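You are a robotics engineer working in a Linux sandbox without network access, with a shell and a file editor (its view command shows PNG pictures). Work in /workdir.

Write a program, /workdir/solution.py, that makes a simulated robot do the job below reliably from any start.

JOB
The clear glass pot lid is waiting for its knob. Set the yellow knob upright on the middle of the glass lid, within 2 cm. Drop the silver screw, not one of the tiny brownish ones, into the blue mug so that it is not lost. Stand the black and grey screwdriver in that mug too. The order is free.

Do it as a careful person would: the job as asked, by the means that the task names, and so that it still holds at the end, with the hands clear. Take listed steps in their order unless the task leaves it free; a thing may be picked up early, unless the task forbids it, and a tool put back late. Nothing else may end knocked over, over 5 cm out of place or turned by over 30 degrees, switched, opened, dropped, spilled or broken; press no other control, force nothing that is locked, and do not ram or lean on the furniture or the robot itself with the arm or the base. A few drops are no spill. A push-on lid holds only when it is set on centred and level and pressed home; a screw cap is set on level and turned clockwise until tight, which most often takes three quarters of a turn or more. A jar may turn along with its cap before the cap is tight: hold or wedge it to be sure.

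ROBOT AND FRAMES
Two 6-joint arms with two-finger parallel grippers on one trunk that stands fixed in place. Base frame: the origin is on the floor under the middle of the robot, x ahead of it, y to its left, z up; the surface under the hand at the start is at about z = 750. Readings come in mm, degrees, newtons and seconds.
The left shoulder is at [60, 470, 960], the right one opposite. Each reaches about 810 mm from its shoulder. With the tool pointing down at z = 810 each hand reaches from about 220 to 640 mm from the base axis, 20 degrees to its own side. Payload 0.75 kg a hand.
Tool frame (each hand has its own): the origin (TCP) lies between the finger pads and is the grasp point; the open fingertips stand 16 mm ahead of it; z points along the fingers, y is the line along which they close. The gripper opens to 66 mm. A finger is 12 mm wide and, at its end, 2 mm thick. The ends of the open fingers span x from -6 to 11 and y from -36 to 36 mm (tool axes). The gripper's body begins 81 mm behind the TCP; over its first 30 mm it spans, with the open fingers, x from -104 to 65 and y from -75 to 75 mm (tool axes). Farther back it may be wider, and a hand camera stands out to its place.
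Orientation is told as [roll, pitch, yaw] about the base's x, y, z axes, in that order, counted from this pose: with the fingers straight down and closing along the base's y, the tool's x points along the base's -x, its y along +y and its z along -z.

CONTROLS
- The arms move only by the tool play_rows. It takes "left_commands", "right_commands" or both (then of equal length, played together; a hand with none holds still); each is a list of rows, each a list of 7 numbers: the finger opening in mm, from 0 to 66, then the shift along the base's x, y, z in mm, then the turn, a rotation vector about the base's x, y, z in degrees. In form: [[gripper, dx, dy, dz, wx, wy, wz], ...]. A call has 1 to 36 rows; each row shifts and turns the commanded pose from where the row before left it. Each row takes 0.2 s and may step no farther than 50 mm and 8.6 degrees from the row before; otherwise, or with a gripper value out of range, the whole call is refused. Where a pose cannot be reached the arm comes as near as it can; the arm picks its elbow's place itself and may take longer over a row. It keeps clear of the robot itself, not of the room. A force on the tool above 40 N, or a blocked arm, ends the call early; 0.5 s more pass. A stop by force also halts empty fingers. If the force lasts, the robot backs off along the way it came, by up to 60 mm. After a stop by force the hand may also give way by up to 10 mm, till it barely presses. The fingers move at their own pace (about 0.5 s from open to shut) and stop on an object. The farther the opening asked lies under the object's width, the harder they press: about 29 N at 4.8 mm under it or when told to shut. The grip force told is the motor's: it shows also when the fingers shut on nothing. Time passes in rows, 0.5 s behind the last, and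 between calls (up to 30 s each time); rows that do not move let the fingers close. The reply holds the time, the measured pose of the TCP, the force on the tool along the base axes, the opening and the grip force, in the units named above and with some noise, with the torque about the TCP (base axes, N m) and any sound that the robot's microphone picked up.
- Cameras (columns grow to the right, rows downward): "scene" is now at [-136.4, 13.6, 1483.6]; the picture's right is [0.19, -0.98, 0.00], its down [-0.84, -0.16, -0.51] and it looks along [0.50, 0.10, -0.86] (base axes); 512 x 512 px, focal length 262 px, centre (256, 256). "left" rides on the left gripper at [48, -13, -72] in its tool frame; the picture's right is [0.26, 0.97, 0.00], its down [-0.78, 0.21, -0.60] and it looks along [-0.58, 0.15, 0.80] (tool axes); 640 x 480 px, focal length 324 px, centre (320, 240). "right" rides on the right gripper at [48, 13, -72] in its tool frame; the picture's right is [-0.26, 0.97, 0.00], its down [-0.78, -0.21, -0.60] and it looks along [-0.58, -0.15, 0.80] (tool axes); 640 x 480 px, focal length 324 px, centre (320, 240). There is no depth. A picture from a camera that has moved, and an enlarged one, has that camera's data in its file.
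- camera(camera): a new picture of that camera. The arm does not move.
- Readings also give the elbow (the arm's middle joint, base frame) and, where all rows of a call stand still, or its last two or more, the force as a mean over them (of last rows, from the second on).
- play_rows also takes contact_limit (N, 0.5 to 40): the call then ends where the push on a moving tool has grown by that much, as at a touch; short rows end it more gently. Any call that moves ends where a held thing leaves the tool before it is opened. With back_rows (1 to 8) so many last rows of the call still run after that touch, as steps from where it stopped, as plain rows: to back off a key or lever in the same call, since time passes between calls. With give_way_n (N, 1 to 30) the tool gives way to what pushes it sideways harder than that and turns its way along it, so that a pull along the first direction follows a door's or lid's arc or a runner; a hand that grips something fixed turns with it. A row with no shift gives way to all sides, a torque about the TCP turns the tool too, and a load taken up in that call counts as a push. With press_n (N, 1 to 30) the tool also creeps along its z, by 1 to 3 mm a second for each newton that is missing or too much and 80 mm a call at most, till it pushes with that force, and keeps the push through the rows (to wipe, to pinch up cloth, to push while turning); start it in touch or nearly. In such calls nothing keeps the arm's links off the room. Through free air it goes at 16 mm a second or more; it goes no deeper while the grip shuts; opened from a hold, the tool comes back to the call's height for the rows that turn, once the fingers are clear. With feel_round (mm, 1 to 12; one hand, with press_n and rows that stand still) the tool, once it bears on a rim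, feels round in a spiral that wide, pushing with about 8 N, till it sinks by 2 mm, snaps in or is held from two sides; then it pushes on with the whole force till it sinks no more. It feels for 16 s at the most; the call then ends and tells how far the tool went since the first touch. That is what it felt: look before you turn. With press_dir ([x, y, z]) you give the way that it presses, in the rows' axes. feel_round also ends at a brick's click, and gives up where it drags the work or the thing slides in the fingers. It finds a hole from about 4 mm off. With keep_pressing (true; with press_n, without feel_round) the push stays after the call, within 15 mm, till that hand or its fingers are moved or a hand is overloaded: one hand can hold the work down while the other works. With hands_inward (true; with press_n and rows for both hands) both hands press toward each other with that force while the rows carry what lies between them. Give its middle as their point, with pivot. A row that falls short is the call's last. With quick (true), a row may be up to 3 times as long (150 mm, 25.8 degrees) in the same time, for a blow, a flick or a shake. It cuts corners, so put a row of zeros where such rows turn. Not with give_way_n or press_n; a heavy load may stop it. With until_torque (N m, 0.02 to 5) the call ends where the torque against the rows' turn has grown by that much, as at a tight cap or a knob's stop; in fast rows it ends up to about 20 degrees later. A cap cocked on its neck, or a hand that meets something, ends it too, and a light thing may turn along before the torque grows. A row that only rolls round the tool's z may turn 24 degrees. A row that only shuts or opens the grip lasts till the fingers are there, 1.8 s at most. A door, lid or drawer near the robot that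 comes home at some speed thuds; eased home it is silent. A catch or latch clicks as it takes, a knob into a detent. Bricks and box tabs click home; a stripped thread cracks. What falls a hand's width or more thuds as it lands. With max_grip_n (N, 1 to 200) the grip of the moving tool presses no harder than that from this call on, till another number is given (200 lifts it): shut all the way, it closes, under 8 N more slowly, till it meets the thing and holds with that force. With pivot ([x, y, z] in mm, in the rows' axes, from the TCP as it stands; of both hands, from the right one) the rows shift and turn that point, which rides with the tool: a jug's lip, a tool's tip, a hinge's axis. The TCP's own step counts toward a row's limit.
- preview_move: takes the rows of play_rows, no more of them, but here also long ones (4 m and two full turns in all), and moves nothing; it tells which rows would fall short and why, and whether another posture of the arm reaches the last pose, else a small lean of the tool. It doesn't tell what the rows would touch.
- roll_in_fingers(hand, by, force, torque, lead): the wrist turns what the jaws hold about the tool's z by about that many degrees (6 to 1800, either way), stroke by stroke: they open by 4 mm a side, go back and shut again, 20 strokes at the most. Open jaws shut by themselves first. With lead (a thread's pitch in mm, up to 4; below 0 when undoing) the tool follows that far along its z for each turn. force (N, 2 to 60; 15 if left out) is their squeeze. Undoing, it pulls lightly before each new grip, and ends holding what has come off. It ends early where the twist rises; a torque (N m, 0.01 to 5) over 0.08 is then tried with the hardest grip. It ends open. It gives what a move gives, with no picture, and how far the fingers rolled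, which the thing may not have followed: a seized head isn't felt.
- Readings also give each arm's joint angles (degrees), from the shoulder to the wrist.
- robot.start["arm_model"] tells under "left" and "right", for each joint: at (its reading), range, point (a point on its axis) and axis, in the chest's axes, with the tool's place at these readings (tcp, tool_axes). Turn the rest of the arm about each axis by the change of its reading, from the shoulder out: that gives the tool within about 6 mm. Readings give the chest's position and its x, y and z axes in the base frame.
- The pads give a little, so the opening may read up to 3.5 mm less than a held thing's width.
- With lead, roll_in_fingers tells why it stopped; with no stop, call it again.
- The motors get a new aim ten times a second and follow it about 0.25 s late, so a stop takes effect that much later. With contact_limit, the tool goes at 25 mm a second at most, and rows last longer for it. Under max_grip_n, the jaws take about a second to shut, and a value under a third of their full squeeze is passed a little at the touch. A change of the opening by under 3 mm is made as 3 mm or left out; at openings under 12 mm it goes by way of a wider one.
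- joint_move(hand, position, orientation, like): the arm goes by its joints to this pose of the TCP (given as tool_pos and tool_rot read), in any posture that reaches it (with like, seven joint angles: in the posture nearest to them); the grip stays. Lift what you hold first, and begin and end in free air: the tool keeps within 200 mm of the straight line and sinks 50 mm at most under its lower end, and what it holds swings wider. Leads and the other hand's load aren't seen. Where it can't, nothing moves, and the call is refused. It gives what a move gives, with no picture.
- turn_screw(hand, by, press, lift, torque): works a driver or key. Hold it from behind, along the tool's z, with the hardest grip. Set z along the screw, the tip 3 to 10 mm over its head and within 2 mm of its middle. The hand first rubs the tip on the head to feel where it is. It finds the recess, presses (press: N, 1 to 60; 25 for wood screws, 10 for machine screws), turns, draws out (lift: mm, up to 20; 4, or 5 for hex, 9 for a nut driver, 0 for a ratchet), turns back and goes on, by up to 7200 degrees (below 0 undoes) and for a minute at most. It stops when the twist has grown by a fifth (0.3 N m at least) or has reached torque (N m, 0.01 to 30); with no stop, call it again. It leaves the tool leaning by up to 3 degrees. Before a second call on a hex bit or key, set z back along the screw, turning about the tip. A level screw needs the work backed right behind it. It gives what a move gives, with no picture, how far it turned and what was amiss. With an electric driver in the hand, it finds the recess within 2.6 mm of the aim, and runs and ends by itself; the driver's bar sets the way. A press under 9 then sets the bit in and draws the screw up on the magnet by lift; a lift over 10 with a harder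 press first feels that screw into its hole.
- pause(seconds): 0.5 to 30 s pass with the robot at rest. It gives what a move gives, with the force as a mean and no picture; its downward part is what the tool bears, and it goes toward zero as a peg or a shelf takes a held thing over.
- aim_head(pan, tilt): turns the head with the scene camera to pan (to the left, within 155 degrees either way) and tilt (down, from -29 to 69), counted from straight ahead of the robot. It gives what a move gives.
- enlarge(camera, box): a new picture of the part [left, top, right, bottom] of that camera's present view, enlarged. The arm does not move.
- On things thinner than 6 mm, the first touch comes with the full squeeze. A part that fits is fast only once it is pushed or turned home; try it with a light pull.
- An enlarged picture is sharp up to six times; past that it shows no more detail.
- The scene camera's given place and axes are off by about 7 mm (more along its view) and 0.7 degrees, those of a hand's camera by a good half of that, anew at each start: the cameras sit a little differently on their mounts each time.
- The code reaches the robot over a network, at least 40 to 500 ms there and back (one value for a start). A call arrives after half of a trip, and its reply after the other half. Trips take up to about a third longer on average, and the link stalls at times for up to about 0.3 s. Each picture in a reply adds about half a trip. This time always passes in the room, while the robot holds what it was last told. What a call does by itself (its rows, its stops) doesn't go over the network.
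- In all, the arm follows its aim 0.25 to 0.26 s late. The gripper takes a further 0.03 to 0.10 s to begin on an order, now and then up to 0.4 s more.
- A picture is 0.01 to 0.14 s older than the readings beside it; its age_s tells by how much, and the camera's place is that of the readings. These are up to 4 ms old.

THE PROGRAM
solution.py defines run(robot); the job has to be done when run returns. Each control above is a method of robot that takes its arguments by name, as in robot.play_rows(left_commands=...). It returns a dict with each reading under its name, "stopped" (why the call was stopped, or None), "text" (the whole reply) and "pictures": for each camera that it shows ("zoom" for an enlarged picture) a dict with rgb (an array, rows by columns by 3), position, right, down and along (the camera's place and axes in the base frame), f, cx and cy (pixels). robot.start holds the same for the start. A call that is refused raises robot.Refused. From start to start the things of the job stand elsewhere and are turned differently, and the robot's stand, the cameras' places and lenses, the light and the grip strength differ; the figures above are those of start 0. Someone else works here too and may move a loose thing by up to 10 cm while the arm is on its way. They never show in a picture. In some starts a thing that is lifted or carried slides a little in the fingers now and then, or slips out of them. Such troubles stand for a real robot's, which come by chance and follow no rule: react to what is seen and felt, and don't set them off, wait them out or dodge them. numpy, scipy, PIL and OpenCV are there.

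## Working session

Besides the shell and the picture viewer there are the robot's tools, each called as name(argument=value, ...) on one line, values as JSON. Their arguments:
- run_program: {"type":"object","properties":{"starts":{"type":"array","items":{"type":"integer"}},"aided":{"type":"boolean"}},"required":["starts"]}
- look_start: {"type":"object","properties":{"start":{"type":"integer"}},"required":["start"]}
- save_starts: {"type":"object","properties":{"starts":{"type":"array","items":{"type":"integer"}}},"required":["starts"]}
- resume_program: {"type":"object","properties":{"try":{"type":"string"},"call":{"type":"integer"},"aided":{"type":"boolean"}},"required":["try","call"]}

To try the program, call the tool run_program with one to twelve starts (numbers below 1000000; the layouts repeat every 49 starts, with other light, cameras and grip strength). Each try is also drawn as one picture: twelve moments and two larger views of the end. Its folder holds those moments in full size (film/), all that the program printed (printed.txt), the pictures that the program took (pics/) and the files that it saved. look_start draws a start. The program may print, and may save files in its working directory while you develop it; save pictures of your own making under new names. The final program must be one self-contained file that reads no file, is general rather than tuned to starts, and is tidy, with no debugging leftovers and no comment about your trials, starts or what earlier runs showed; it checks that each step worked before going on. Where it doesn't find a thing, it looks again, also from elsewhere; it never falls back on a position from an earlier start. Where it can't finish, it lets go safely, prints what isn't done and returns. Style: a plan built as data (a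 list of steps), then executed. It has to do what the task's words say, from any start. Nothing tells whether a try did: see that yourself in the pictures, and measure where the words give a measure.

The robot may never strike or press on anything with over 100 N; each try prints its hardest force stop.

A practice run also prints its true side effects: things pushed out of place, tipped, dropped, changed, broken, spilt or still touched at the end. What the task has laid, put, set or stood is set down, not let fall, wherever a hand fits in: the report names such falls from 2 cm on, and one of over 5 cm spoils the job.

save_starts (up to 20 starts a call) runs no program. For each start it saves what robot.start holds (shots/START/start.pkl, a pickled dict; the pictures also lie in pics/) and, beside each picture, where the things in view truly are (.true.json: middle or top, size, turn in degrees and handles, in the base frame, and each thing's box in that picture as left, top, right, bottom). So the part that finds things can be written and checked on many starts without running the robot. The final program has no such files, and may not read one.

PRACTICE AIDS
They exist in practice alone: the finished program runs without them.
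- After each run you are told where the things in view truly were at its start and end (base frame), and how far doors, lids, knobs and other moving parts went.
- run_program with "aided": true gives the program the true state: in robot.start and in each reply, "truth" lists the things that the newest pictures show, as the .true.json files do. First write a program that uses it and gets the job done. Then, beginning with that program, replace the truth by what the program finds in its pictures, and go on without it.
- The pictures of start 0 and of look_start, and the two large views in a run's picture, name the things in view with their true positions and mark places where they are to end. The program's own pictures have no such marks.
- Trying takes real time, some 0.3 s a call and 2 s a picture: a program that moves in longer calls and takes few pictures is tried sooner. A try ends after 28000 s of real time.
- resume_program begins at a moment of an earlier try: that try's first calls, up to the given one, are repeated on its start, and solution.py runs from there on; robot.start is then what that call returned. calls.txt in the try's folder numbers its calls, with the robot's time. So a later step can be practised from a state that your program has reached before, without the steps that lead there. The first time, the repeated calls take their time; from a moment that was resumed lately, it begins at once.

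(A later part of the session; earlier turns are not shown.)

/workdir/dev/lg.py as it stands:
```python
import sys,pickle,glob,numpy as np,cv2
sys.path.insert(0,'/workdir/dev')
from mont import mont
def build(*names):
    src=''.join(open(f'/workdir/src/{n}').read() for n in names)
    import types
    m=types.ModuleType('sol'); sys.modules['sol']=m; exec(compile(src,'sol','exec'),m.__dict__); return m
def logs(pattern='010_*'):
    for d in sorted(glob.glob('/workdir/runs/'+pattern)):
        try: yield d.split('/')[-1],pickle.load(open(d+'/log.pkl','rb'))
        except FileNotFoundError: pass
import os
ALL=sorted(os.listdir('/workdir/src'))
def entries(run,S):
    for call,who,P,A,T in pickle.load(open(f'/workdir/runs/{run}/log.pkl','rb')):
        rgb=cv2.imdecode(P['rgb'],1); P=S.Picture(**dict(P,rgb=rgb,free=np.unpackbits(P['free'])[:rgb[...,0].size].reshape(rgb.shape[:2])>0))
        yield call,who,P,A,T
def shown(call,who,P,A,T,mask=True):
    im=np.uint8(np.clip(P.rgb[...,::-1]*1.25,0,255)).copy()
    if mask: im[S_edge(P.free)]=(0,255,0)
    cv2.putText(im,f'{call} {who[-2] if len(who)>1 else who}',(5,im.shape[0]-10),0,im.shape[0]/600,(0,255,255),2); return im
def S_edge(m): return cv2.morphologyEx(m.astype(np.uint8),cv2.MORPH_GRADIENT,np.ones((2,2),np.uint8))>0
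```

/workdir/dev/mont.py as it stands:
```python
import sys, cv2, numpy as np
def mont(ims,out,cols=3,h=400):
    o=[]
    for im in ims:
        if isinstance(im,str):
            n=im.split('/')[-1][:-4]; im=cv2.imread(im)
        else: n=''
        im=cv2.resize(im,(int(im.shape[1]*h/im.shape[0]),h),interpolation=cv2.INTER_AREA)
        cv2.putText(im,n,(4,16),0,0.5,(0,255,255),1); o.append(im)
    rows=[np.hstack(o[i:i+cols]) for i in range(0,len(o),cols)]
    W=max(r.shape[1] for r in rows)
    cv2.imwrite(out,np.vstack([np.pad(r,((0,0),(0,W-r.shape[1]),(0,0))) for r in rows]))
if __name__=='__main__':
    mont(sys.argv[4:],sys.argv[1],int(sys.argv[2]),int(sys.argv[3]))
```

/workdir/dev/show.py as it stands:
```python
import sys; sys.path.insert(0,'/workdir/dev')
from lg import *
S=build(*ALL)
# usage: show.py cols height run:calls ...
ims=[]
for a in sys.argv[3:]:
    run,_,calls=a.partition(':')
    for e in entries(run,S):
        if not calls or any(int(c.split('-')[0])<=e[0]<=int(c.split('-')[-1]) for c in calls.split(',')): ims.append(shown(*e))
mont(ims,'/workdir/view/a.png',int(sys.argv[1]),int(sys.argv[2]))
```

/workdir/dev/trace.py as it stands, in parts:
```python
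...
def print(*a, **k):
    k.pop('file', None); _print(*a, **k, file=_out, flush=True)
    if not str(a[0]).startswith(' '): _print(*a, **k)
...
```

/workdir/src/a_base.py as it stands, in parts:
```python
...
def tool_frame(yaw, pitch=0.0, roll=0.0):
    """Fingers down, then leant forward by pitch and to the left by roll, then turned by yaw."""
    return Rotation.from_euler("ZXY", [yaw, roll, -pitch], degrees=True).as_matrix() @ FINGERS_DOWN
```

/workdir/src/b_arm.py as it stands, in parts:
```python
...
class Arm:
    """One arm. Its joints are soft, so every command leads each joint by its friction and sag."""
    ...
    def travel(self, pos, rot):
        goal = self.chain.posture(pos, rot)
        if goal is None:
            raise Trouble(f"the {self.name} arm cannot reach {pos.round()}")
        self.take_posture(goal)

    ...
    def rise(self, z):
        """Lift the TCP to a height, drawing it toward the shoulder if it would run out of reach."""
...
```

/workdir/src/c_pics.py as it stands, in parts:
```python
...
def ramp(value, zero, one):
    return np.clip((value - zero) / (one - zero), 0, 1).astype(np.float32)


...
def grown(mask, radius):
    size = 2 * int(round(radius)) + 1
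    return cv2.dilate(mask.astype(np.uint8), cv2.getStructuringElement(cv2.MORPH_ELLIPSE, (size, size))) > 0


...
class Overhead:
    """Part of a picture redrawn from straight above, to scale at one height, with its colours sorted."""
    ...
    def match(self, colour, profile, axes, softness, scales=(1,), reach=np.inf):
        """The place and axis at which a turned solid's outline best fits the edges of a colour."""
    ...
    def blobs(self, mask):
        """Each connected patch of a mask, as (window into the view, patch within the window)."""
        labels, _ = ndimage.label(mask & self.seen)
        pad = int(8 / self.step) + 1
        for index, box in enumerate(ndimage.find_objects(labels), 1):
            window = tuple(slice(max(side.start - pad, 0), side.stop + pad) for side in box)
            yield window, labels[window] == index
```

```bash
cd /workdir && grep -h "touch\|stopped" runs/018_*/trace.txt | cut -c1-260; echo; cat runs/018_start28/trace.txt | head -70 | cut -c1-240
```

```text
   [57] touch True [218.4 304.6 774.7] z/lag/F 781.1/3/-1 778.1/2/-2 776.5/2/-4 775.4/3/-0 774.3/4/3 774.1/6/8 774.7/1/-7
   [80] touch True [516.9 194.7 796.4] z/lag/F 800.2/0/-1 799.7/2/0 797.4/1/-1 796.3/2/-2 796.2/4/0 796.0/6/4 796.4/0/-2
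   [115] touch True [256.9 121.4 768.5] z/lag/F 774.2/4/1 772.3/4/2 770.7/4/1 768.2/4/1 768.1/6/4 768.1/8/3 768.5/0/0
   [160] touch True [306.4 -64.8 770.9] z/lag/F 767.7/-0/1 770.2/1/0 771.0/4/1 769.8/4/5 769.8/7/6 770.9/1/1
   [192] touch True [ 446.7 -169.   900. ] z/lag/F 903.8/-1/-5 904.3/2/1 901.3/1/-2 900.1/2/-2 900.1/4/0 900.0/6/1 900.0/-0/-1
   [42] touch True [322.  377.6 780.7] z/lag/F 780.6/1/-0 780.4/2/1 780.2/4/8 780.4/6/8 780.7/0/-2
      [49] stopped stopped in row 20 (left hand): the held thing left the tool; the commanded pose  {'left_tool_pos': [577.6, 276.1, 828.5], 'left_force': [5.9, -2.1, 1.0], 'left_joint angles': [21.5, 34.4, 0.0, 88.7, -4.8, 32.4, 9.7], 'right_tool_pos': [250.6
Setback: the left arm was stopped: stopped in row 20 (left hand): the held thing left the tool; the commanded pose is now the measured one.
   [75] touch True [566.8 277.8 774. ] z/lag/F 777.8/0/1 775.6/-0/-0 773.9/0/-1 773.7/2/0 773.5/4/3 773.7/6/4 774.0/0/1
   [95] touch True [688.5 264.1 800.3] z/lag/F 803.7/-0/-2 802.7/1/-0 800.8/1/0 800.0/2/-1 798.6/3/-0 798.9/5/-0 800.3/1/-0
   [123] touch True [688.7 259.1 799.5] z/lag/F 800.2/1/-1 800.8/4/-0 798.8/3/-1 798.8/5/-0 798.3/7/0 799.5/1/-1
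   [145] touch True [687.9 265.  800.6] z/lag/F 805.7/1/-0 800.8/-2/-2 801.3/1/-0 800.2/2/-1 800.4/4/1 800.2/6/1 800.6/0/-1
   [174] touch True [481.3 105.2 767.8] z/lag/F 771.6/2/-1 771.0/3/0 769.3/3/0 768.0/4/0 767.8/6/4 767.8/8/6 767.8/-0/-0
   [193] touch True [302.7  -4.  767.5] z/lag/F 771.5/1/-2 771.9/3/-1 769.3/3/0 767.6/3/-1 767.5/5/0 767.4/7/5 767.5/0/-2
   [223] touch True [298.8   3.3 765.8] z/lag/F 769.2/-1/-1 767.0/-1/-1 767.4/1/1 764.4/0/0 764.0/2/1 766.1/6/3 765.8/-0/-1
   [273] touch True [400.7 -12.8 768.2] z/lag/F 770.1/-2/-1 768.9/-1/0 767.4/-1/-0 767.7/2/2 767.6/4/3 768.1/6/3 768.2/0/0
   [301] touch True [ 546.5 -128.6  902.6] z/lag/F 905.5/-0/-1 904.4/1/-4 903.8/2/-2 902.8/3/-1 902.5/5/-1 902.3/7/2 902.6/0/-4
   [44] touch True [349.3 369.  773.3] z/lag/F 777.4/0/0 775.2/-0/-1 773.4/0/3 773.4/2/3 773.2/4/6 773.1/6/16 773.3/0/2
   [62] touch True [374.6 210.7 802.1] z/lag/F 806.1/-1/0 805.3/1/-2 803.4/1/-0 802.9/2/1 802.2/3/3 802.1/5/6 802.1/-0/1
   [96] touch True [391.5 -24.4 770.9] z/lag/F 775.4/0/0 773.0/-0/0 771.1/-0/1 770.9/2/2 770.8/4/4 770.9/6/6 770.9/-0/2
   [142] touch True [351.7 -70.3 771.3] z/lag/F 769.7/-0/0 773.8/1/-0 772.0/1/-0 771.3/3/-0 771.4/5/0 771.3/7/6 771.3/-0/0
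   [166] touch True [464.3 -79.4 909.9] z/lag/F 914.8/1/-3 911.5/-0/-4 910.9/1/-2 909.9/2/-1 910.0/4/-0 909.9/6/1 909.9/-0/-2
      [42] stopped stopped in row 3 (left hand): the force on the tool passed its limit at 40 N (th {'left_tool_pos': [232.0, 397.9, 777.2], 'left_force': [0.2, 2.0, 7.4], 'left_joint angles': [14.9, 11.6, 0.0, 144.6, 11.4, 40.5, -132.1], 'right_tool_pos': [25
Setback: the left arm was stopped: stopped in row 3 (left hand): the force on the tool passed its limit at 40 N (the readings are from after the stop); the commanded pose is now the measured one.
      [65] stopped stopped in row 3 (left hand): the force on the tool passed its limit at 40 N (th {'left_tool_pos': [229.9, 398.4, 777.6], 'left_force': [-0.5, 2.7, 7.2], 'left_joint angles': [14.5, 11.2, 0.0, 145.2, 12.0, 40.3, -130.7], 'right_tool_pos': [2
Setback: the left arm was stopped: stopped in row 3 (left hand): the force on the tool passed its limit at 40 N (the readings are from after the stop); the commanded pose is now the measured one.
   [219] touch True [299.9 -54.4 763.8] z/lag/F 767.9/-0/-0 766.0/-0/0 763.8/-0/1 764.0/2/1 763.8/4/3 763.5/6/5 763.8/0/1
   [248] touch True [ 505.5 -155.6  908.5] z/lag/F 912.6/0/-2 913.1/3/0 909.9/1/0 908.2/2/-1 908.6/4/2 908.5/6/1 908.5/-0/-2
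   [57] touch True [484.4 379.9 777.4] z/lag/F 779.9/1/-1 778.4/1/-2 777.5/3/1 777.3/4/7 777.3/6/8 777.4/0/1
   [74] touch True [489.9 377.4 789.4] z/lag/F 778.9/0/-0 790.2/1/-1 790.0/3/0 789.3/5/4 789.3/7/4 789.4/0/-2
   [99] touch True [494.8 381.1 778.2] z/lag/F 778.8/0/0 778.3/2/-1 778.3/4/0 778.1/5/3 778.2/0/-2
   [118] touch True [624.1 154.4 809.3] z/lag/F 807.1/-2/-1 807.5/1/0 806.5/2/-1 806.4/4/1 805.5/5/1 805.3/7/3 809.3/4/-0
   [156] touch True [497.9  71.4 768.4] z/lag/F 772.1/1/-2 772.7/3/-1 772.1/5/-1 767.6/2/-1 767.4/4/0 767.3/6/0 768.4/1/-2
   [175] touch True [322.   -2.4 767.5] z/lag/F 769.8/-0/-1 769.8/2/-1 766.5/0/-2 766.5/2/-0 766.4/4/0 766.5/6/4 767.5/1/0
   [205] touch True [317.6  -8.9 765.1] z/lag/F 769.3/1/-1 768.1/1/0 766.5/2/-0 765.3/2/-0 765.1/4/3 765.1/6/6 765.1/0/-0
   [254] touch True [ 404.  -120.9  767.5] z/lag/F 769.2/-1/-1 768.7/0/0 767.5/1/2 767.5/3/2 767.4/5/7 767.4/7/7 767.5/0/1
   [282] touch True [ 566.3 -206.9  903.8] z/lag/F 909.1/1/-2 906.9/0/-3 904.9/1/-2 903.6/1/-3 903.8/3/-1 903.7/5/-0 903.8/0/-2
   [43] touch True [413.8 360.5 773.9] z/lag/F 777.6/-0/-1 775.7/-0/-3 774.0/0/-1 773.9/2/1 773.7/4/5 773.7/6/12 773.9/0/0
   [64] touch True [575.  206.6 797.5] z/lag/F 803.7/1/-1 801.7/1/-0 798.3/-0/-1 797.9/2/-0 797.8/3/1 797.5/5/1 797.5/-0/-1
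   [109] touch True [466.5 113.4 769.8] z/lag/F 770.3/0/0 769.5/1/-0 767.6/2/0 767.6/4/3 767.5/5/5 769.8/2/1
   [127] touch True [319.9  -0.4 767.4] z/lag/F 773.6/2/0 769.1/-0/-1 767.9/1/-1 767.4/2/-1 767.2/4/2 767.2/6/1 767.4/0/-1
   [155] touch True [314.9   5.8 769.7] z/lag/F 771.5/1/-1 769.6/2/0 769.5/3/2 769.5/5/4 769.7/0/1
   [203] touch True [ 396.7 -116.8  770. ] z/lag/F 772.5/-0/-1 770.3/-1/0 769.6/1/1 769.5/2/4 769.5/5/7 769.6/7/8 770.0/0/1
   [229] touch True [ 524.2 -137.5  912.2] z/lag/F 917.4/1/-1 914.9/0/-1 913.7/1/-1 912.1/2/-1 911.8/3/-1 911.9/5/0 912.2/0/-2

   [13] mount left [-0.8  0.7  1.5]
   [21] mount right [ 2.4  3.4 -4.4]
   [28] find_lid [509. 225. 752.] ax [0. 0. 1.] s0.99 v1.00
   [28] find_knob [230. 396. 753.] ax [-0.5 -0.9  0. ] s0.46 v0.70
   choose left 0.0 [-30   0   0]
   choose left 5.5 [-120.7   10.   -10. ]
   [30] find_knob [224. 398. 753.] ax [-0.5 -0.8  0. ] s0.74 v1.00
   choose left 7.1 [-138.1   15.   -10. ]
   [32] find_knob [225. 399. 753.] ax [-0.5 -0.9  0. ] s0.67 v1.00
   [34] find_knob [227. 400. 753.] ax [-0.5 -0.9  0. ] s0.62 v1.00
      [42] stopped stopped in row 3 (left hand): the force on the tool passed its limit at 40 N (th {'left_tool_pos': [232.0, 397.9, 777.2], 'left_force': [0.2, 2.0, 7.4], 'left_joint angles': [14.9, 11.6, 0.0, 144.6, 11.4, 40.5, -132.1], '
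Setback: the left arm was stopped: stopped in row 3 (left hand): the force on the tool passed its limit at 40 N (the readings are from after the stop); the commanded pose is now the measured one.
   [51] find_lid [509. 225. 752.] ax [0. 0. 1.] s0.99 v1.00
   [51] find_knob None
   [51] find_lid [509. 225. 752.] ax [0. 0. 1.] s0.99 v1.00
   [51] find_knob [230. 396. 753.] ax [-0.5 -0.9  0. ] s0.46 v0.69
   choose left 0.0 [-30   0   0]
   choose left 8.9 [-106.   15.  -10.]
   [53] find_knob [226. 396. 753.] ax [-0.5 -0.9  0. ] s0.70 v1.00
   choose left 10.8 [-136.1   15.   -10. ]
   [55] find_knob [225. 398. 753.] ax [-0.5 -0.9  0. ] s0.67 v1.00
   [57] find_knob [227. 400. 753.] ax [-0.5 -0.9  0. ] s0.63 v1.00
      [65] stopped stopped in row 3 (left hand): the force on the tool passed its limit at 40 N (th {'left_tool_pos': [229.9, 398.4, 777.6], 'left_force': [-0.5, 2.7, 7.2], 'left_joint angles': [14.5, 11.2, 0.0, 145.2, 12.0, 40.3, -130.7], 
Setback: the left arm was stopped: stopped in row 3 (left hand): the force on the tool passed its limit at 40 N (the readings are from after the stop); the commanded pose is now the measured one.
   [74] find_lid [509. 225. 752.] ax [0. 0. 1.] s0.99 v1.00
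   [74] find_knob None
   [74] find_lid [509. 225. 752.] ax [0. 0. 1.] s0.99 v1.00
   [74] find_knob [230. 395. 753.] ax [-0.5 -0.9  0. ] s0.47 v0.69
   choose left 0.0 [-30   0   0]
   choose left 8.9 [-105.7   15.   -10. ]
   [76] find_knob [227. 396. 753.] ax [-0.5 -0.8  0. ] s0.69 v1.00
   choose left 11.2 [-167.3    5.     0. ]
   [78] find_knob [226. 401. 753.] ax [-0.6 -0.8  0. ] s0.74 v1.00
   [80] find_knob [227. 401. 753.] ax [-0.5 -0.9  0. ] s0.73 v1.00
      [87] MISS left [ -1.   -1.6 -16.7] at [226.4 402.2 796.9] lead [ 1.4  2.   1.5  0.4 -1.1  1.4] [ 1.   0.   0.6  0.  -1.3  0.8]
      [89] MISS left [ 20.8  -9.3 -32. ] at [204.6 409.9 812.2] lead [ 1.4  2.   1.5  0.4 -1.1  1.4] [ 1.   0.   0.6  0.  -1.3  0.8]
Setback: something is in the left arm's way.
      [90] MISS left [  3.4  -1.2 -14.8] at [ 201.2  411.1 1014.8] lead [ 1.4  1.8  1.5  0.3 -1.1  1.3] [ 1.  -0.2  0.9 -0.  -1.3  0.8]
      [91] MISS left [  3.5  -1.4 -12.9] at [ 246.4  471.4 1012.9] lead [ 1.4  2.1  1.5  0.2 -1.1  1.4] [ 1.  -0.1  0.9 -0.3 -1.3  0.9]
   [97] find_lid [509. 225. 752.] ax [0. 0. 1.] s0.99 v1.00
   [97] find_knob None
   [97] find_lid [509. 225. 752.] ax [0. 0. 1.] s0.99 v1.00
   [97] find_knob [230. 395. 753.] ax [-0.5 -0.9  0. ] s0.48 v0.69
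   choose left 0.0 [-30   0   0]
   choose left 8.8 [-106.3   15.   -10. ]
      [98] MISS left [  8.   -1.3 -12.5] at [266.2 452.8 922.5] lead [ 1.4  2.3  1.5 -0.  -1.1  1.4] [ 1.   0.1  0.9 -0.4 -1.3  0.9]
   [99] find_knob [227. 394. 753.] ax [-0.5 -0.8  0. ] s0.72 v1.00
   choose left 12.3 [-106.9   15.   -10. ]
      [100] MISS left [  9.8  -2.1 -13.5] at [250.6 437.9 883.5] lead [ 1.4  2.3  1.5  0.1 -1.1  1.3] [ 1.   0.1  0.9 -0.4 -1.3  0.9]
   [101] find_knob [228. 394. 753.] ax [-0.5 -0.9  0. ] s0.71 v1.00
      [103] MISS left [ 24.6  -6.3 -25.8] at [220.2 421.4 837.8] lead [ 1.4  2.3  1.5  0.1 -1.1  1.3] [ 1.   0.1  0.9 -0.4 -1.3  0.9]
Setback: something is in the left arm's way.
      [104] MISS left [  4.1  -4.2 -13. ] at [ 216.1  425.6 1013. ] lead [ 1.4  2.2  1.5  0.  -1.1  1.4] [ 1.  -0.   0.9 -0.4 -1.3  0.9]
      [105] MISS left [  3.8  -2.8 -15.4] at [ 246.1  472.8 1015.4] lead [ 1.4  2.3  1.5 -0.1 -1.1  1.4] [ 1.   0.1  0.9 -0.7 -1.3  0.9]
   [111] find_lid [509. 225. 752.] ax [0. 0. 1.] s0.99 v1.00
   [111] find_knob None
   [111] find_lid [509. 225. 752.] ax [0. 0. 1.] s0.99 v1.00
   [111] find_knob [230. 395. 753.] ax [-0.5 -0.9  0. ] s0.47 v0.69
   choose left 0.0 [-30   0   0]
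   choose left 12.9 [-105.8   15.   -10. ]
      [112] MISS left [  8.4  -2.3 -10.9] at [265.3 454.2 920.9] lead [ 1.4  2.3  1.5 -0.2 -1.1  1.4] [ 1.   0.1  0.9 -0.7 -1.3  0.9]
   [113] find_knob [227. 394. 753.] ax [-0.5 -0.8  0. ] s0.73 v1.00
   choose left 14.4 [-137.4   10.   -10. ]
      [114] MISS left [  9.   -4.  -12.3] at [260.1 409.5 882.3] lead [ 1.4  2.3  1.5 -0.1 -1.1  1.4] [ 1.   0.1  0.9 -0.7 -1.3  0.9]
   [115] find_knob [225. 397. 753.] ax [-0.6 -0.8  0. ] s0.75 v1.00
      [117] MISS left [ 24.1  -8.7 -26. ] at [222.1 411.5 838. ] lead [ 1.4  2.3  1.5 -0.1 -1.1  1.4] [ 1.   0.1  0.9 -0.7 -1.3  0.9]
Setback: something is in the left arm's way.
      [118] MISS left [  4.7  -4.4 -12.1] at [ 217.4  415.9 1012.1] lead [ 1.4  2.2  1.5 -0.1 -1.1  1.4] [ 1.   0.   0.9 -0.6 -1.3  0.9]
      [119] MISS left [  3.9  -3.2 -14.8] at [ 246.   473.2 1014.8] lead [ 1.4  2.3  1.5 -0.2 -1.1  1.4] [ 1.   0.1  0.9 -0.8 -1.3  0.9]
   [125] find_lid [509. 225. 752.] ax [0. 0. 1.] s0.99 v1.00
```

```bash
cd /workdir && for s in 6 29 17; do echo == $s; grep -B7 -A1 "Setback" runs/018_start$s/trace.txt | cut -c1-200; done
```

```text
== 6
   choose right None
   [76] find_screw_closely [523.6  86.8 763.3] ax [-0. -0. -1.] s0.82 v1.00
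   choose left 0.7 [-30   8   0]
   [78] find_screw_closely [526.5  82.  763.3] ax [-0. -0. -1.] s0.72 v1.00
   [80] follow [528.3  83.  763.3] ax [-0. -0. -1.] s0.84 [0.84, 0.51, 0.43]
      [81] true silver screw [462.0, 119.0, 753.0] yaw 171.0 tilt 79
   [82] follow None [0.84, 0.51, 0.43]
Setback: the screw is not where it was.
   [90] find_screw [464.1  88.3 757. ] ax [0. 0. 1.] s55.85 v1.00
== 29
   [28] find_lid [627.5 171.  752. ] ax [0. 0. 1.] s0.95 v1.00
   [28] find_knob [475. 383. 753.] ax [ 0.5 -0.9  0. ] s0.88 v1.00
   choose left 36.0 [-30  30   0]
   choose left 9.3 [-60.9  30.    0. ]
   [30] find_knob [454. 392. 753.] ax [ 0.5 -0.9  0. ] s0.56 v1.00
   choose left 9.3 [-58.7  30.    0. ]
   [32] find_knob None
Setback: the knob is not where it was.
   [40] find_lid [627.5 171.  752. ] ax [0. 0. 1.] s0.96 v1.00
--
   [59] grip left 0 -> 11.9 at [487.8 378.6 778.8]
      [61] true lid knob [482.0, 379.0, 780.0] yaw -57.0 tilt 1
      [62] true lid knob [481.0, 379.0, 796.0] yaw -58.0 tilt 2
   choose left 1.0 [-30  30   0]
      [63] true lid knob [481.0, 378.0, 803.0] yaw -57.0 tilt 2
      [64] true lid knob [565.0, 215.0, 804.0] yaw 155.0 tilt 7
   [65] find_lid None
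Setback: the lid is not where it was.
   [66] grip left 0 -> 11.9 at [558.2 211.4 828.3]
== 17
   [44] grip left 0 -> 12.5 at [324.8 376.2 781.2]
      [46] true lid knob [319.0, 371.0, 790.0] yaw -32.0 tilt 6
      [47] true lid knob [320.0, 372.0, 803.0] yaw -32.0 tilt 6
   choose left 0.0 [-15  25   0]
      [48] true lid knob [321.0, 372.0, 808.0] yaw -32.0 tilt 6
      [49] true lid knob [571.0, 270.0, 762.0] yaw -17.0 tilt 0
      [49] stopped stopped in row 20 (left hand): the held thing left the tool; the commanded pose  {'left_tool_pos': [577.6, 276.1, 828.5], 'left_force': [5.9, -2.1, 1.0], 'left_joint angles': [21.5,
Setback: the left arm was stopped: stopped in row 20 (left hand): the held thing left the tool; the commanded pose is now the measured one.
   [51] grip left 0 -> 0.0 at [577.1 276.  828.4]
Setback: the load slipped out of the fingers.
   [52] grip left 14 -> 14.1 at [576.5 275.2 828.3]
```

```bash
cd /workdir && head -60 runs/018_start29/trace.txt | cut -c1-200; python3 dev/show.py 3 400 018_start29:30-32,65 018_start28:32-34,80
```

```text
   [13] mount left [-4.2  0.5  4.6]
   [21] mount right [ 6.6  2.9 -8.8]
   [28] find_lid [627.5 171.  752. ] ax [0. 0. 1.] s0.95 v1.00
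   [28] find_knob [475. 383. 753.] ax [ 0.5 -0.9  0. ] s0.88 v1.00
   choose left 36.0 [-30  30   0]
   choose left 9.3 [-60.9  30.    0. ]
   [30] find_knob [454. 392. 753.] ax [ 0.5 -0.9  0. ] s0.56 v1.00
   choose left 9.3 [-58.7  30.    0. ]
   [32] find_knob None
Setback: the knob is not where it was.
   [40] find_lid [627.5 171.  752. ] ax [0. 0. 1.] s0.96 v1.00
   [40] find_knob None
   [40] find_lid [627.5 171.  752. ] ax [0. 0. 1.] s0.96 v1.00
   [40] find_knob [475. 383. 753.] ax [ 0.5 -0.9  0. ] s0.87 v1.00
   choose left 36.0 [-30  30   0]
   choose left 11.5 [104.  30.   0.]
   [42] find_knob [488. 392. 753.] ax [ 0.5 -0.9  0. ] s0.77 v1.00
   choose left 11.1 [117.7  25.    0. ]
   [44] find_knob [483. 389. 753.] ax [ 0.5 -0.9  0. ] s0.81 v1.00
   [46] find_knob [481. 384. 753.] ax [ 0.5 -0.8  0. ] s0.78 v1.00
   [57] touch True [484.4 379.9 777.4] z/lag/F 779.9/1/-1 778.4/1/-2 777.5/3/1 777.3/4/7 777.3/6/8 777.4/0/1
      [59] true lid knob [483.0, 380.0, 762.0] yaw -58.0 tilt 0
   [59] grip left 0 -> 11.9 at [487.8 378.6 778.8]
      [61] true lid knob [482.0, 379.0, 780.0] yaw -57.0 tilt 1
      [62] true lid knob [481.0, 379.0, 796.0] yaw -58.0 tilt 2
   choose left 1.0 [-30  30   0]
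      [63] true lid knob [481.0, 378.0, 803.0] yaw -57.0 tilt 2
      [64] true lid knob [565.0, 215.0, 804.0] yaw 155.0 tilt 7
   [65] find_lid None
Setback: the lid is not where it was.
   [66] grip left 0 -> 11.9 at [558.2 211.4 828.3]
      [67] true lid knob [482.0, 378.0, 790.0] yaw -58.0 tilt 2
      [68] true lid knob [481.0, 380.0, 780.0] yaw -57.0 tilt 2
      [69] true lid knob [483.0, 379.0, 763.0] yaw -57.0 tilt 2
   [74] touch True [489.9 377.4 789.4] z/lag/F 778.9/0/-0 790.2/1/-1 790.0/3/0 789.3/5/4 789.3/7/4 789.4/0/-2
   [75] grip left 32 -> 31.9 at [489.9 377.4 789.4]
   [84] find_lid [627.5 171.  752. ] ax [0. 0. 1.] s0.95 v1.00
   [84] find_knob None
   [84] find_lid [627.5 171.  752. ] ax [0. 0. 1.] s0.95 v1.00
   [84] find_knob [486. 384. 753.] ax [ 0.4 -0.9  0. ] s0.88 v1.00
   choose left 40.0 [-30  30   0]
   choose left 11.4 [100.5  30.    0. ]
   [86] find_knob [499. 393. 753.] ax [ 0.4 -0.9  0. ] s0.77 v1.00
   choose left 10.9 [114.8  25.    0. ]
   [88] find_knob [493. 389. 753.] ax [ 0.5 -0.9  0. ] s0.80 v1.00
   [90] find_knob [491. 385. 753.] ax [ 0.5 -0.9  0. ] s0.78 v1.00
   [99] touch True [494.8 381.1 778.2] z/lag/F 778.8/0/0 778.3/2/-1 778.3/4/0 778.1/5/3 778.2/0/-2
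      [101] true lid knob [491.0, 382.0, 762.0] yaw -59.0 tilt 0
   [101] grip left 0 -> 11.9 at [496.3 380.6 779.3]
      [103] true lid knob [492.0, 381.0, 786.0] yaw -59.0 tilt 1
      [104] true lid knob [491.0, 381.0, 806.0] yaw -59.0 tilt 1
   choose left 4.1 [ 0 35  0]
      [105] true lid knob [542.0, 180.0, 804.0] yaw -174.0 tilt 10
   [106] find_lid [623.  151.5 752. ] ax [0. 0. 1.] s0.27 v0.42
   choose left 0.1 [ 0 25  0]
      [107] true lid knob [552.0, 155.0, 806.0] yaw -175.0 tilt 4
   [108] find_lid [627.5 156.  752. ] ax [0. 0. 1.] s0.45 v0.47
      [109] true lid knob [621.0, 162.0, 810.0] yaw -176.0 tilt 4
      [110] true lid knob [622.0, 161.0, 795.0] yaw -176.0 tilt 4
      [111] true lid knob [620.0, 161.0, 789.0] yaw -176.0 tilt 4
```

View /workdir/view/a.png

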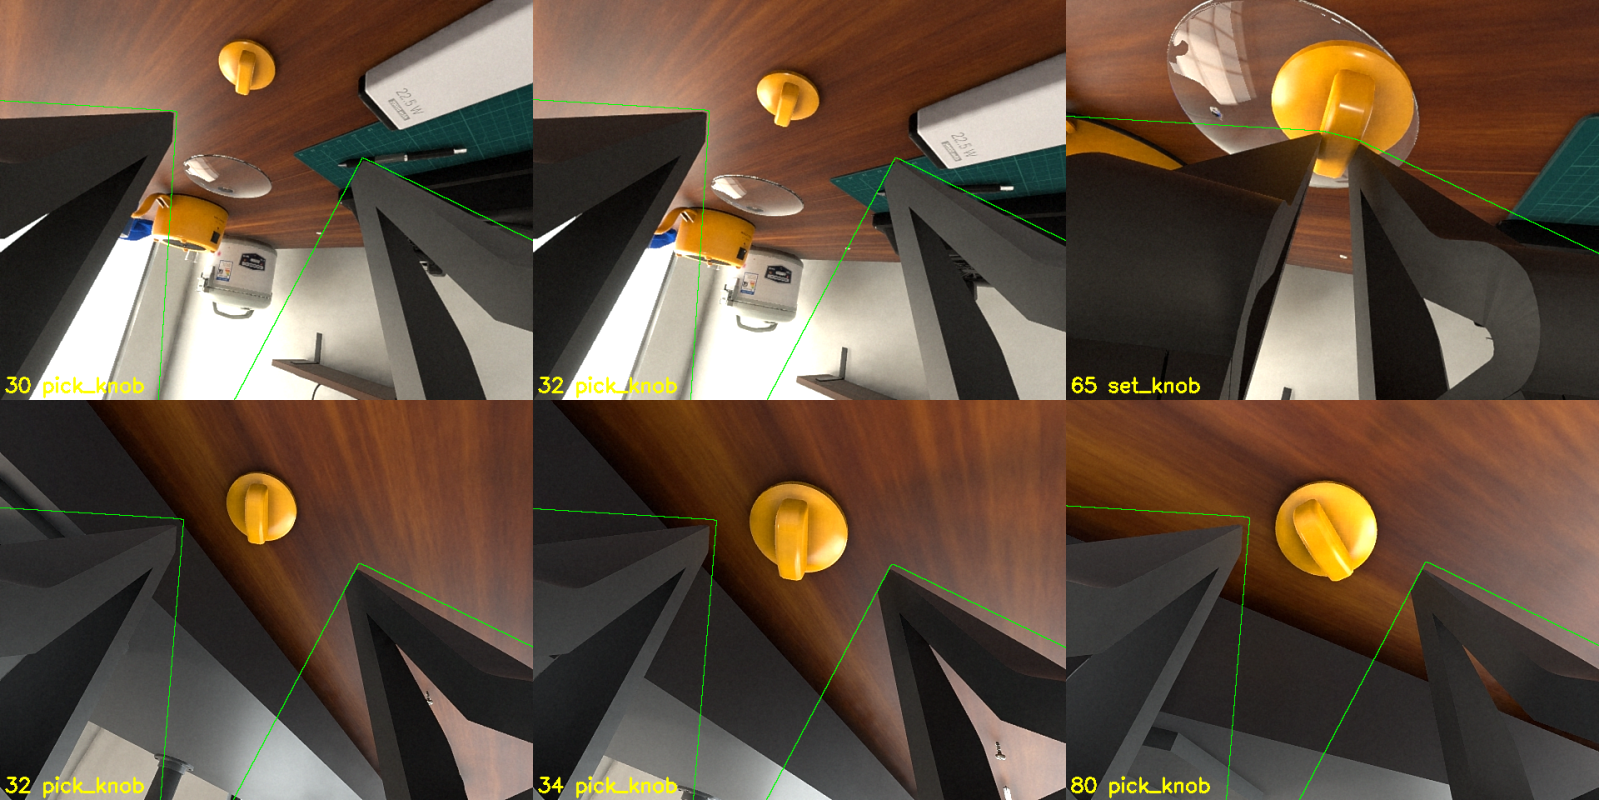

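```bash
cd /workdir && cat > /tmp/t1.py <<'E'
import sys; sys.path.insert(0,'/workdir/dev')
from lg import *
S=build(*ALL)
np.set_printoptions(precision=1,suppress=True)
ims=[]
for call,who,P,A,T in entries('018_start29',S):
    if call in (30,32):
        v=S.Overhead(P,np.array([454,392,753.]),80,1.0)
        print([p.sum() for w,p in v.blobs(v.yellow>0.5)])
        for sc in (0.9,1.0,1.1,1.2,1.3):
            f=v.match(v.yellow,S.KNOB,[S.UP],5,[sc]); print(call,sc,f.point,round(f.score,2), T['lid knob']['centre'])
        ims+=[np.uint8(v.rgb[...,::-1]),np.uint8(np.dstack([v.yellow*255]*3))]
    if call in (65,106,108):
        v=S.Overhead(P,np.array([627,171,752.]),170,1.5)
        v.seen &= ~S.grown(v.yellow > 0.5, 3)
        c=S.ramp(v.warmth / v.wood, 0.92, 0.55)
        for sc in (0.9,0.95,1.0,1.05,1.1,1.2,1.3):
            f=v.match(c,S.LID,[S.UP],8,[sc]); print(call,sc,f.point,round(f.score,2),round(f.in_view,2), T['glass lid']['centre'])
        ims+=[np.uint8(v.rgb[...,::-1]),np.uint8(np.dstack([c*255*v.seen,c*255*v.seen,c*255*v.seen+100*~v.seen]))]
mont(ims,'/workdir/view/a.png',4,350)
E
python3 /tmp/t1.py
```

```text
[np.int64(1567), np.int64(8)]
30 0.9 [454. 393. 753.] 0.59 [474.0, 378.0, 762.0]
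30 1.0 [454. 389. 753.] 0.47 [474.0, 378.0, 762.0]
30 1.1 [455. 386. 753.] 0.28 [474.0, 378.0, 762.0]
30 1.2 [456. 383. 753.] 0.21 [474.0, 378.0, 762.0]
30 1.3 [443. 392. 753.] 0.18 [474.0, 378.0, 762.0]
[np.int64(1653)]
32 0.9 [453. 387. 753.] 0.56 [474.0, 378.0, 762.0]
32 1.0 [454. 383. 753.] 0.4 [474.0, 378.0, 762.0]
32 1.1 [455. 380. 753.] 0.28 [474.0, 378.0, 762.0]
32 1.2 [455. 377. 753.] 0.21 [474.0, 378.0, 762.0]
32 1.3 [455. 374. 753.] 0.18 [474.0, 378.0, 762.0]
65 0.9 [607.5 159.  752. ] 0.11 0.34 [622.0, 163.0, 761.0]
65 0.95 [613.5 162.  752. ] 0.21 0.42 [622.0, 163.0, 761.0]
65 1.0 [618.  160.5 752. ] 0.18 0.43 [622.0, 163.0, 761.0]
65 1.05 [624.  163.5 752. ] 0.1 0.46 [622.0, 163.0, 761.0]
65 1.1 [628.5 165.  752. ] 0.09 0.48 [622.0, 163.0, 761.0]
65 1.2 [619.5 139.5 752. ] 0.08 0.29 [622.0, 163.0, 761.0]
65 1.3 [622.5 132.  752. ] 0.09 0.26 [622.0, 163.0, 761.0]
106 0.9 [615.  142.5 752. ] 0.19 0.33 [622.0, 163.0, 761.0]
106 0.95 [618.  145.5 752. ] 0.21 0.33 [622.0, 163.0, 761.0]
106 1.0 [621. 150. 752.] 0.22 0.39 [622.0, 163.0, 761.0]
106 1.05 [625.5 151.5 752. ] 0.27 0.42 [622.0, 163.0, 761.0]
106 1.1 [628.5 156.  752. ] 0.19 0.47 [622.0, 163.0, 761.0]
106 1.2 [627. 165. 752.] 0.15 0.46 [622.0, 163.0, 761.0]
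106 1.3 [628.5 174.  752. ] 0.14 0.43 [622.0, 163.0, 761.0]
108 0.9 [616.5 151.5 752. ] 0.31 0.51 [622.0, 163.0, 761.0]
108 0.95 [621. 153. 752.] 0.38 0.49 [622.0, 163.0, 761.0]
108 1.0 [625.5 156.  752. ] 0.44 0.48 [622.0, 163.0, 761.0]
108 1.05 [630. 156. 752.] 0.44 0.47 [622.0, 163.0, 761.0]
108 1.1 [634.5 154.5 752. ] 0.35 0.45 [622.0, 163.0, 761.0]
108 1.2 [642. 150. 752.] 0.24 0.43 [622.0, 163.0, 761.0]
108 1.3 [649.5 144.  752. ] 0.18 0.41 [622.0, 163.0, 761.0]
```

View /workdir/view/a.png

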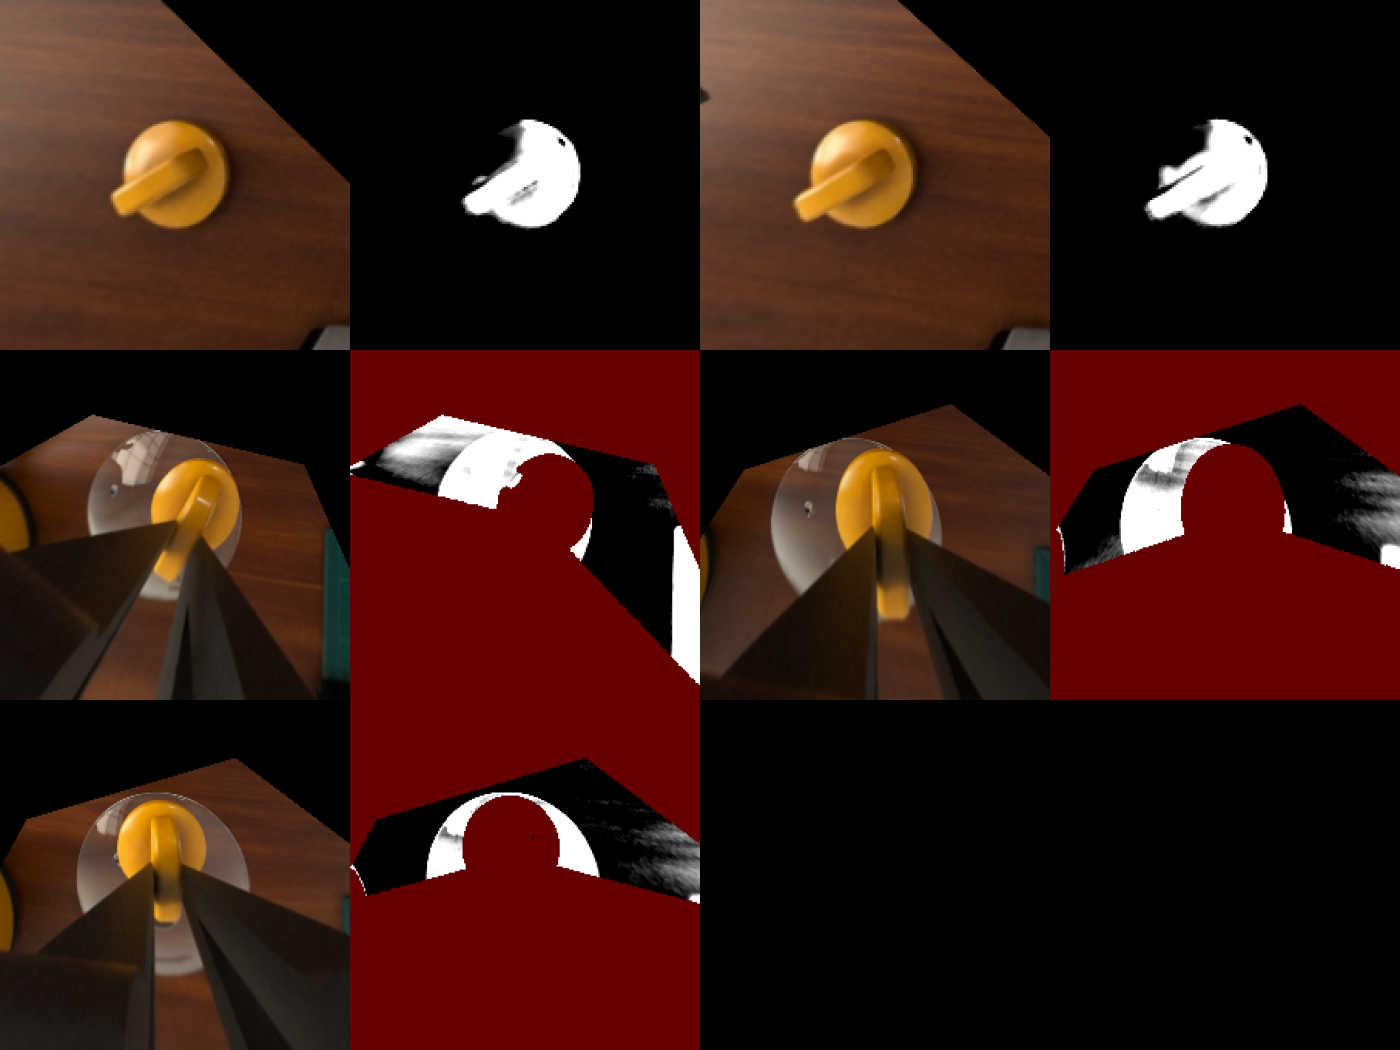

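```bash
cd /workdir && sed -n '34,44p;84,90p' runs/018_start28/calls.txt | cut -c1-420; ls runs/018_start28 runs/018_start28/film; grep -n "stopped" runs/017_*/trace.txt | cut -c1-400
```

```text
34 46.3 s camera
35 47.8 s play_rows
36 49.4 s play_rows
37 50.5 s play_rows
38 51.7 s play_rows
39 52.9 s play_rows
40 54.1 s play_rows
41 55.2 s play_rows
42 56.4 s play_rows
43 57.1 s joint_move
44 60.5 s play_rows
84 116.7 s play_rows
85 117.4 s play_rows
86 118.2 s play_rows
87 119.0 s play_rows
88 120.0 s play_rows
89 121.1 s play_rows
90 124.1 s play_rows
runs/018_start28:
calls.txt
film
film.png
log.pkl
pics
printed.txt
solution.py
trace.txt

runs/018_start28/film:
00_0s.png
01_23s.png
02_48s.png
03_67s.png
04_93s.png
05_120s.png
06_161s.png
07_213s.png
08_270s.png
09_318s.png
10_400s.png
11_476s.png
runs/017_start20/trace.txt:71:      [158] stopped stopped in row 7 (right hand): the held thing left the tool; the commanded pose is now the measured one
runs/017_start20/trace.txt:73:Setback: the right arm was stopped: stopped in row 7 (right hand): the held thing left the tool; the commanded pose is now the measured one.
runs/017_start28/trace.txt:10:      [63] stopped stopped in row 3 (left hand): the force on the tool passed its limit at 40 N (the readings are from after the stop); the commanded pose is now the measured one
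runs/017_start28/trace.txt:11:Setback: the left arm was stopped: stopped in row 3 (left hand): the force on the tool passed its limit at 40 N (the readings are from after the stop); the commanded pose is now the measured one.
```

```bash
cd /workdir && cat > /tmp/exp.py <<'E'

def run(robot):
    np.set_printoptions(precision=1, suppress=True, linewidth=200)
    print(robot.start['text'][:900])
    pos = np.array(robot.start['left_tool_pos'])
    r = robot.preview_move(left_commands=[[36,0,0,-10,0,0,0]]*5)
    print({k:v for k,v in r.items() if k!='pictures'})
    r = robot.play_rows(left_commands=[[36,0,0,-2,0,0,0]]*2)
    print(r['text'][:900])
    robot.aim_head(pan=60,tilt=60)
    robot.camera(camera='scene')
E
cat src/a_base.py /tmp/exp.py > solution.py
```

```text
(no output)
```

resume_program(try="018_start28", call=86, aided=true)

```text
start 28: the program ran to its end; ended at 121 s after 4 calls; force stops 2, the hardest at 40 N; side effects: none; picture: runs/019_start28/film.png
truly, at the start (base frame, mm): lid knob middle [230.0, 403.0, 762.0], turned 60.0 degrees; glass lid middle [507.0, 231.0, 761.0], turned 138.0 degrees; silver screw middle [300.0, 126.0, 757.0], turned 22.0 degrees; mug middle [499.0, -185.0, 797.0], turned -81.0 degrees; cross-head screwdriver middle [300.0, -102.0, 762.0], turned 0.0 degrees; round base cover middle [591.0, -8.0, 848.0], turned -90.0 degrees; black screw middle [591.0, -8.0, 844.0], turned -90.0 degrees; electric pot middle [560.0, -9.0, 802.0], turned -90.0 degrees; lid latch middle [763.0, -159.0, 922.0], turned to -0.0 degrees (shut 0.0, open 60.0)
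truly, at the end (base frame, mm): lid knob middle [231.0, 402.0, 762.0], turned 60.0 degrees; glass lid middle [507.0, 231.0, 761.0], turned 138.0 degrees; silver screw middle [300.0, 126.0, 757.0], turned 22.0 degrees; mug middle [499.0, -185.0, 797.0], turned -81.0 degrees; cross-head screwdriver middle [300.0, -102.0, 762.0], turned 0.0 degrees; power bank middle [466.0, 579.0, 762.0], turned -85.0 degrees; click pen middle [572.0, 480.0, 758.0], turned -104.0 degrees; microfibre cloth middle [546.0, -430.0, 772.0], its own corners [[576.0, -342.0, 753.0], [658.0, -510.0, 757.0], [516.0, -511.0, 759.0], [488.0, -350.0, 753.0]], 38% lying open
truly, parts that move: lid latch turns from 0 (shut) to 60 (open) degrees: -0 at the start, -0 to -0 on the way, -0 at the end
se from here; it does with the tool turned by [15.0, 3.0, -1.0] degrees about the base axes)", 'left hand would fall short': "row 1, 2, 3, 4, 5 (row 1: the arm would meet the robot's body; short by 10.0 mm and 0.0 degrees; no clear posture reaches the last pose from here; it does with the tool turned by [15.0, 3.0, -1.0] degrees about the base axes)", 'truth': [{'name': 'lid knob', 'centre': [231.0, 402.0, 762.0], 'size': [49.0, 52.0, 24.0], 'yaw': 60.0, 'tilt': 0, 'foot_top_z': [750.0, 773.0]}, {'name': 'glass lid', 'centre': [507.0, 231.0, 761.0], 'size': [157.0, 161.0, 22.0], 'yaw': 138.0, 'tilt': 0, 'foot_top_z': [750.0, 772.0]}, {'name': 'silver screw', 'centre': [300.0, 126.0, 757.0], 'size': [8.0, 8.0, 15.0], 'yaw': 22.0, 'tilt': 0, 'foot_top_z': [750.0, 765.0]}, {'name': 'mug', 'centre': [499.0, -185.0, 797.0], 'size': [116.0, 78.0, 95.0], 'yaw': -81.0, 'tilt': 0, 'foot_top_z': [750.0, 845.0], 'handles': [[507.0, -238.0, 805.0]]}, {'name': 'cross-head screwdriver', 'centre': [300.0, -102.0, 762.0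], 'size': [28.0, 28.0, 225.0], 'yaw': 0.0, 'tilt': 88, 'foot_top_z': [745.0, 779.0]}, {'name': 'power bank', 'centre': [466.0, 579.0, 762.0], 'size': [153.0, 66.0, 24.0], 'yaw': -85.0, 'tilt': 0, 'foot_top_z': [750.0, 774.0]}, {'name': 'click pen', 'centre': [572.0, 480.0, 758.0], 'size': [129.0, 14.0, 11.0], 'yaw': -104.0, 'tilt': 0, 'foot_top_z': [752.0, 764.0]}, {'name': 'microfibre cloth', 'centre': [546.0, -430.0, 772.0], 'corners': [[658.0, -510.0, 757.0], [614.0, -311.0, 755.0], [413.0, -431.0, 771.0], [504.0, -527.0, 781.0]], 'top_z': 815.0, 'own_corners': [[576.0, -342.0, 753.0], [658.0, -510.0, 757.0], [516.0, -511.0, 759.0], [488.0, -350.0, 753.0]], 'lies_open': 0.38}]}
clock: 119.2
left_tool_pos: [226.1, 401.8, 796.6]
left_tool_rot: [-0.3, -5.0, -166.8]
left_force: [1.4, 1.1, 8.8]
left_torque: [0.05, 0.32, 0.04]
left_width: 35.9
left_gripper_force: 0.1
left_joint angles: [19.6, -1.0, 0.0, 153.1, 4.5, 32.3, -151.2]
left_elbow: [111.1, 452.0, 1260.9]
right_tool_pos: [250.0, -470.5, 1000.2]
right_tool_rot: [0.2, 0.0, -0.2]
right_force: [0.2, 0.3, -0.8]
right_torque: [0.0, -0.01, -0.01]
right_width: 65.9
right_gripper_force: 0.0
right_joint angles: [-0.4, -31.5, 0.0, 130.6, 0.2, 81.0, -0.3]
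right_elbow: [-45.9, -469.1, 1247.1]
left joints allow a turn about the tool's z of: [0.0, -30.0]
chest position: [-0.1, 0.0, 960.0]
chest axes: [[1.0, 0.0, 0.0], [0.0, 1.0, 0.0], [0.0, 0.0, 1.0]]
head pan, tilt: [5.0, 51.9]
stops so far: 2, the hardest at 40 N
```

```bash
cd /workdir && cat > /tmp/exp.py <<'E'

import re
def run(robot):
    arm = Arm(robot,'left'); out=open('probe.txt','w')
    arm.rise(950)
    for yaw in (-180,-135,-90,-45,0,45,90,135):
      for pitch in (0,):
        rot=tool_frame(yaw,pitch)
        try: arm.travel(np.array([330,330,930.]),rot)
        except Trouble as e: print(yaw,e,file=out); continue
        for y in (470,400,330,200):
            line=[]
            for x in (200,220,240,260,280):
                d=np.array([x,y,930.])-arm.aim[0]
                r=robot.preview_move(left_commands=[[30,*d,0,0,0],[30,0,0,766-930,0,0,0]])
                t=r.get('left hand would fall short')
                if t and yaw==-180 and x==200: print(r['text'],file=out)
                m=t and re.search(r'row (\d): (.*?); short by ([\d.]+)',t)
                line.append('ok' if not t else f"r{m[1]}:{m[2][-8:]}:{m[3]}")
            print(yaw,pitch,y,line,file=out,flush=True)
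E
cat src/a_base.py src/b_arm.py /tmp/exp.py > solution.py
```

```text
(no output)
```

resume_program(try="018_start28", call=0, aided=true)

```text
refused: call: 1 to 335 in that try
```

```bash
cd /workdir && cat runs/020_start28/probe.txt | cut -c1-400
```

```text
cat: runs/020_start28/probe.txt: No such file or directory
```

run_program(starts=[28], aided=true)

```text
start 28: the program ran to its end; ended at 42 s after 170 calls; force stops 0; side effects: none; picture: runs/020_start28/film.png
truly, at the start (base frame, mm): lid knob middle [230.0, 403.0, 762.0], turned 60.0 degrees; glass lid middle [507.0, 231.0, 761.0], turned 138.0 degrees; silver screw middle [300.0, 126.0, 757.0], turned 22.0 degrees; mug middle [499.0, -185.0, 797.0], turned -81.0 degrees; cross-head screwdriver middle [300.0, -102.0, 762.0], turned 0.0 degrees; round base cover middle [591.0, -8.0, 848.0], turned -90.0 degrees; black screw middle [591.0, -8.0, 844.0], turned -90.0 degrees; electric pot middle [560.0, -9.0, 802.0], turned -90.0 degrees; lid latch middle [763.0, -159.0, 922.0], turned to -0.0 degrees (shut 0.0, open 60.0)
truly, at the end (base frame, mm): lid knob middle [230.0, 403.0, 762.0], turned 60.0 degrees; glass lid middle [507.0, 231.0, 761.0], turned 138.0 degrees; silver screw middle [300.0, 126.0, 757.0], turned 22.0 degrees; mug middle [499.0, -185.0, 797.0], turned -81.0 degrees; cross-head screwdriver middle [300.0, -102.0, 762.0], turned 0.0 degrees; round base cover middle [591.0, -8.0, 848.0], turned -90.0 degrees; black screw middle [591.0, -8.0, 844.0], turned -90.0 degrees; electric pot middle [560.0, -9.0, 802.0], turned -90.0 degrees; power bank middle [466.0, 579.0, 762.0], turned -85.0 degrees; click pen middle [572.0, 480.0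, 758.0], turned -104.0 degrees; lid latch middle [763.0, -159.0, 922.0], turned to -0.0 degrees (shut 0.0, open 60.0)
truly, parts that move: lid latch turns from 0 (shut) to 60 (open) degrees: -0 at the start, -0 to -0 on the way, -0 at the end
```

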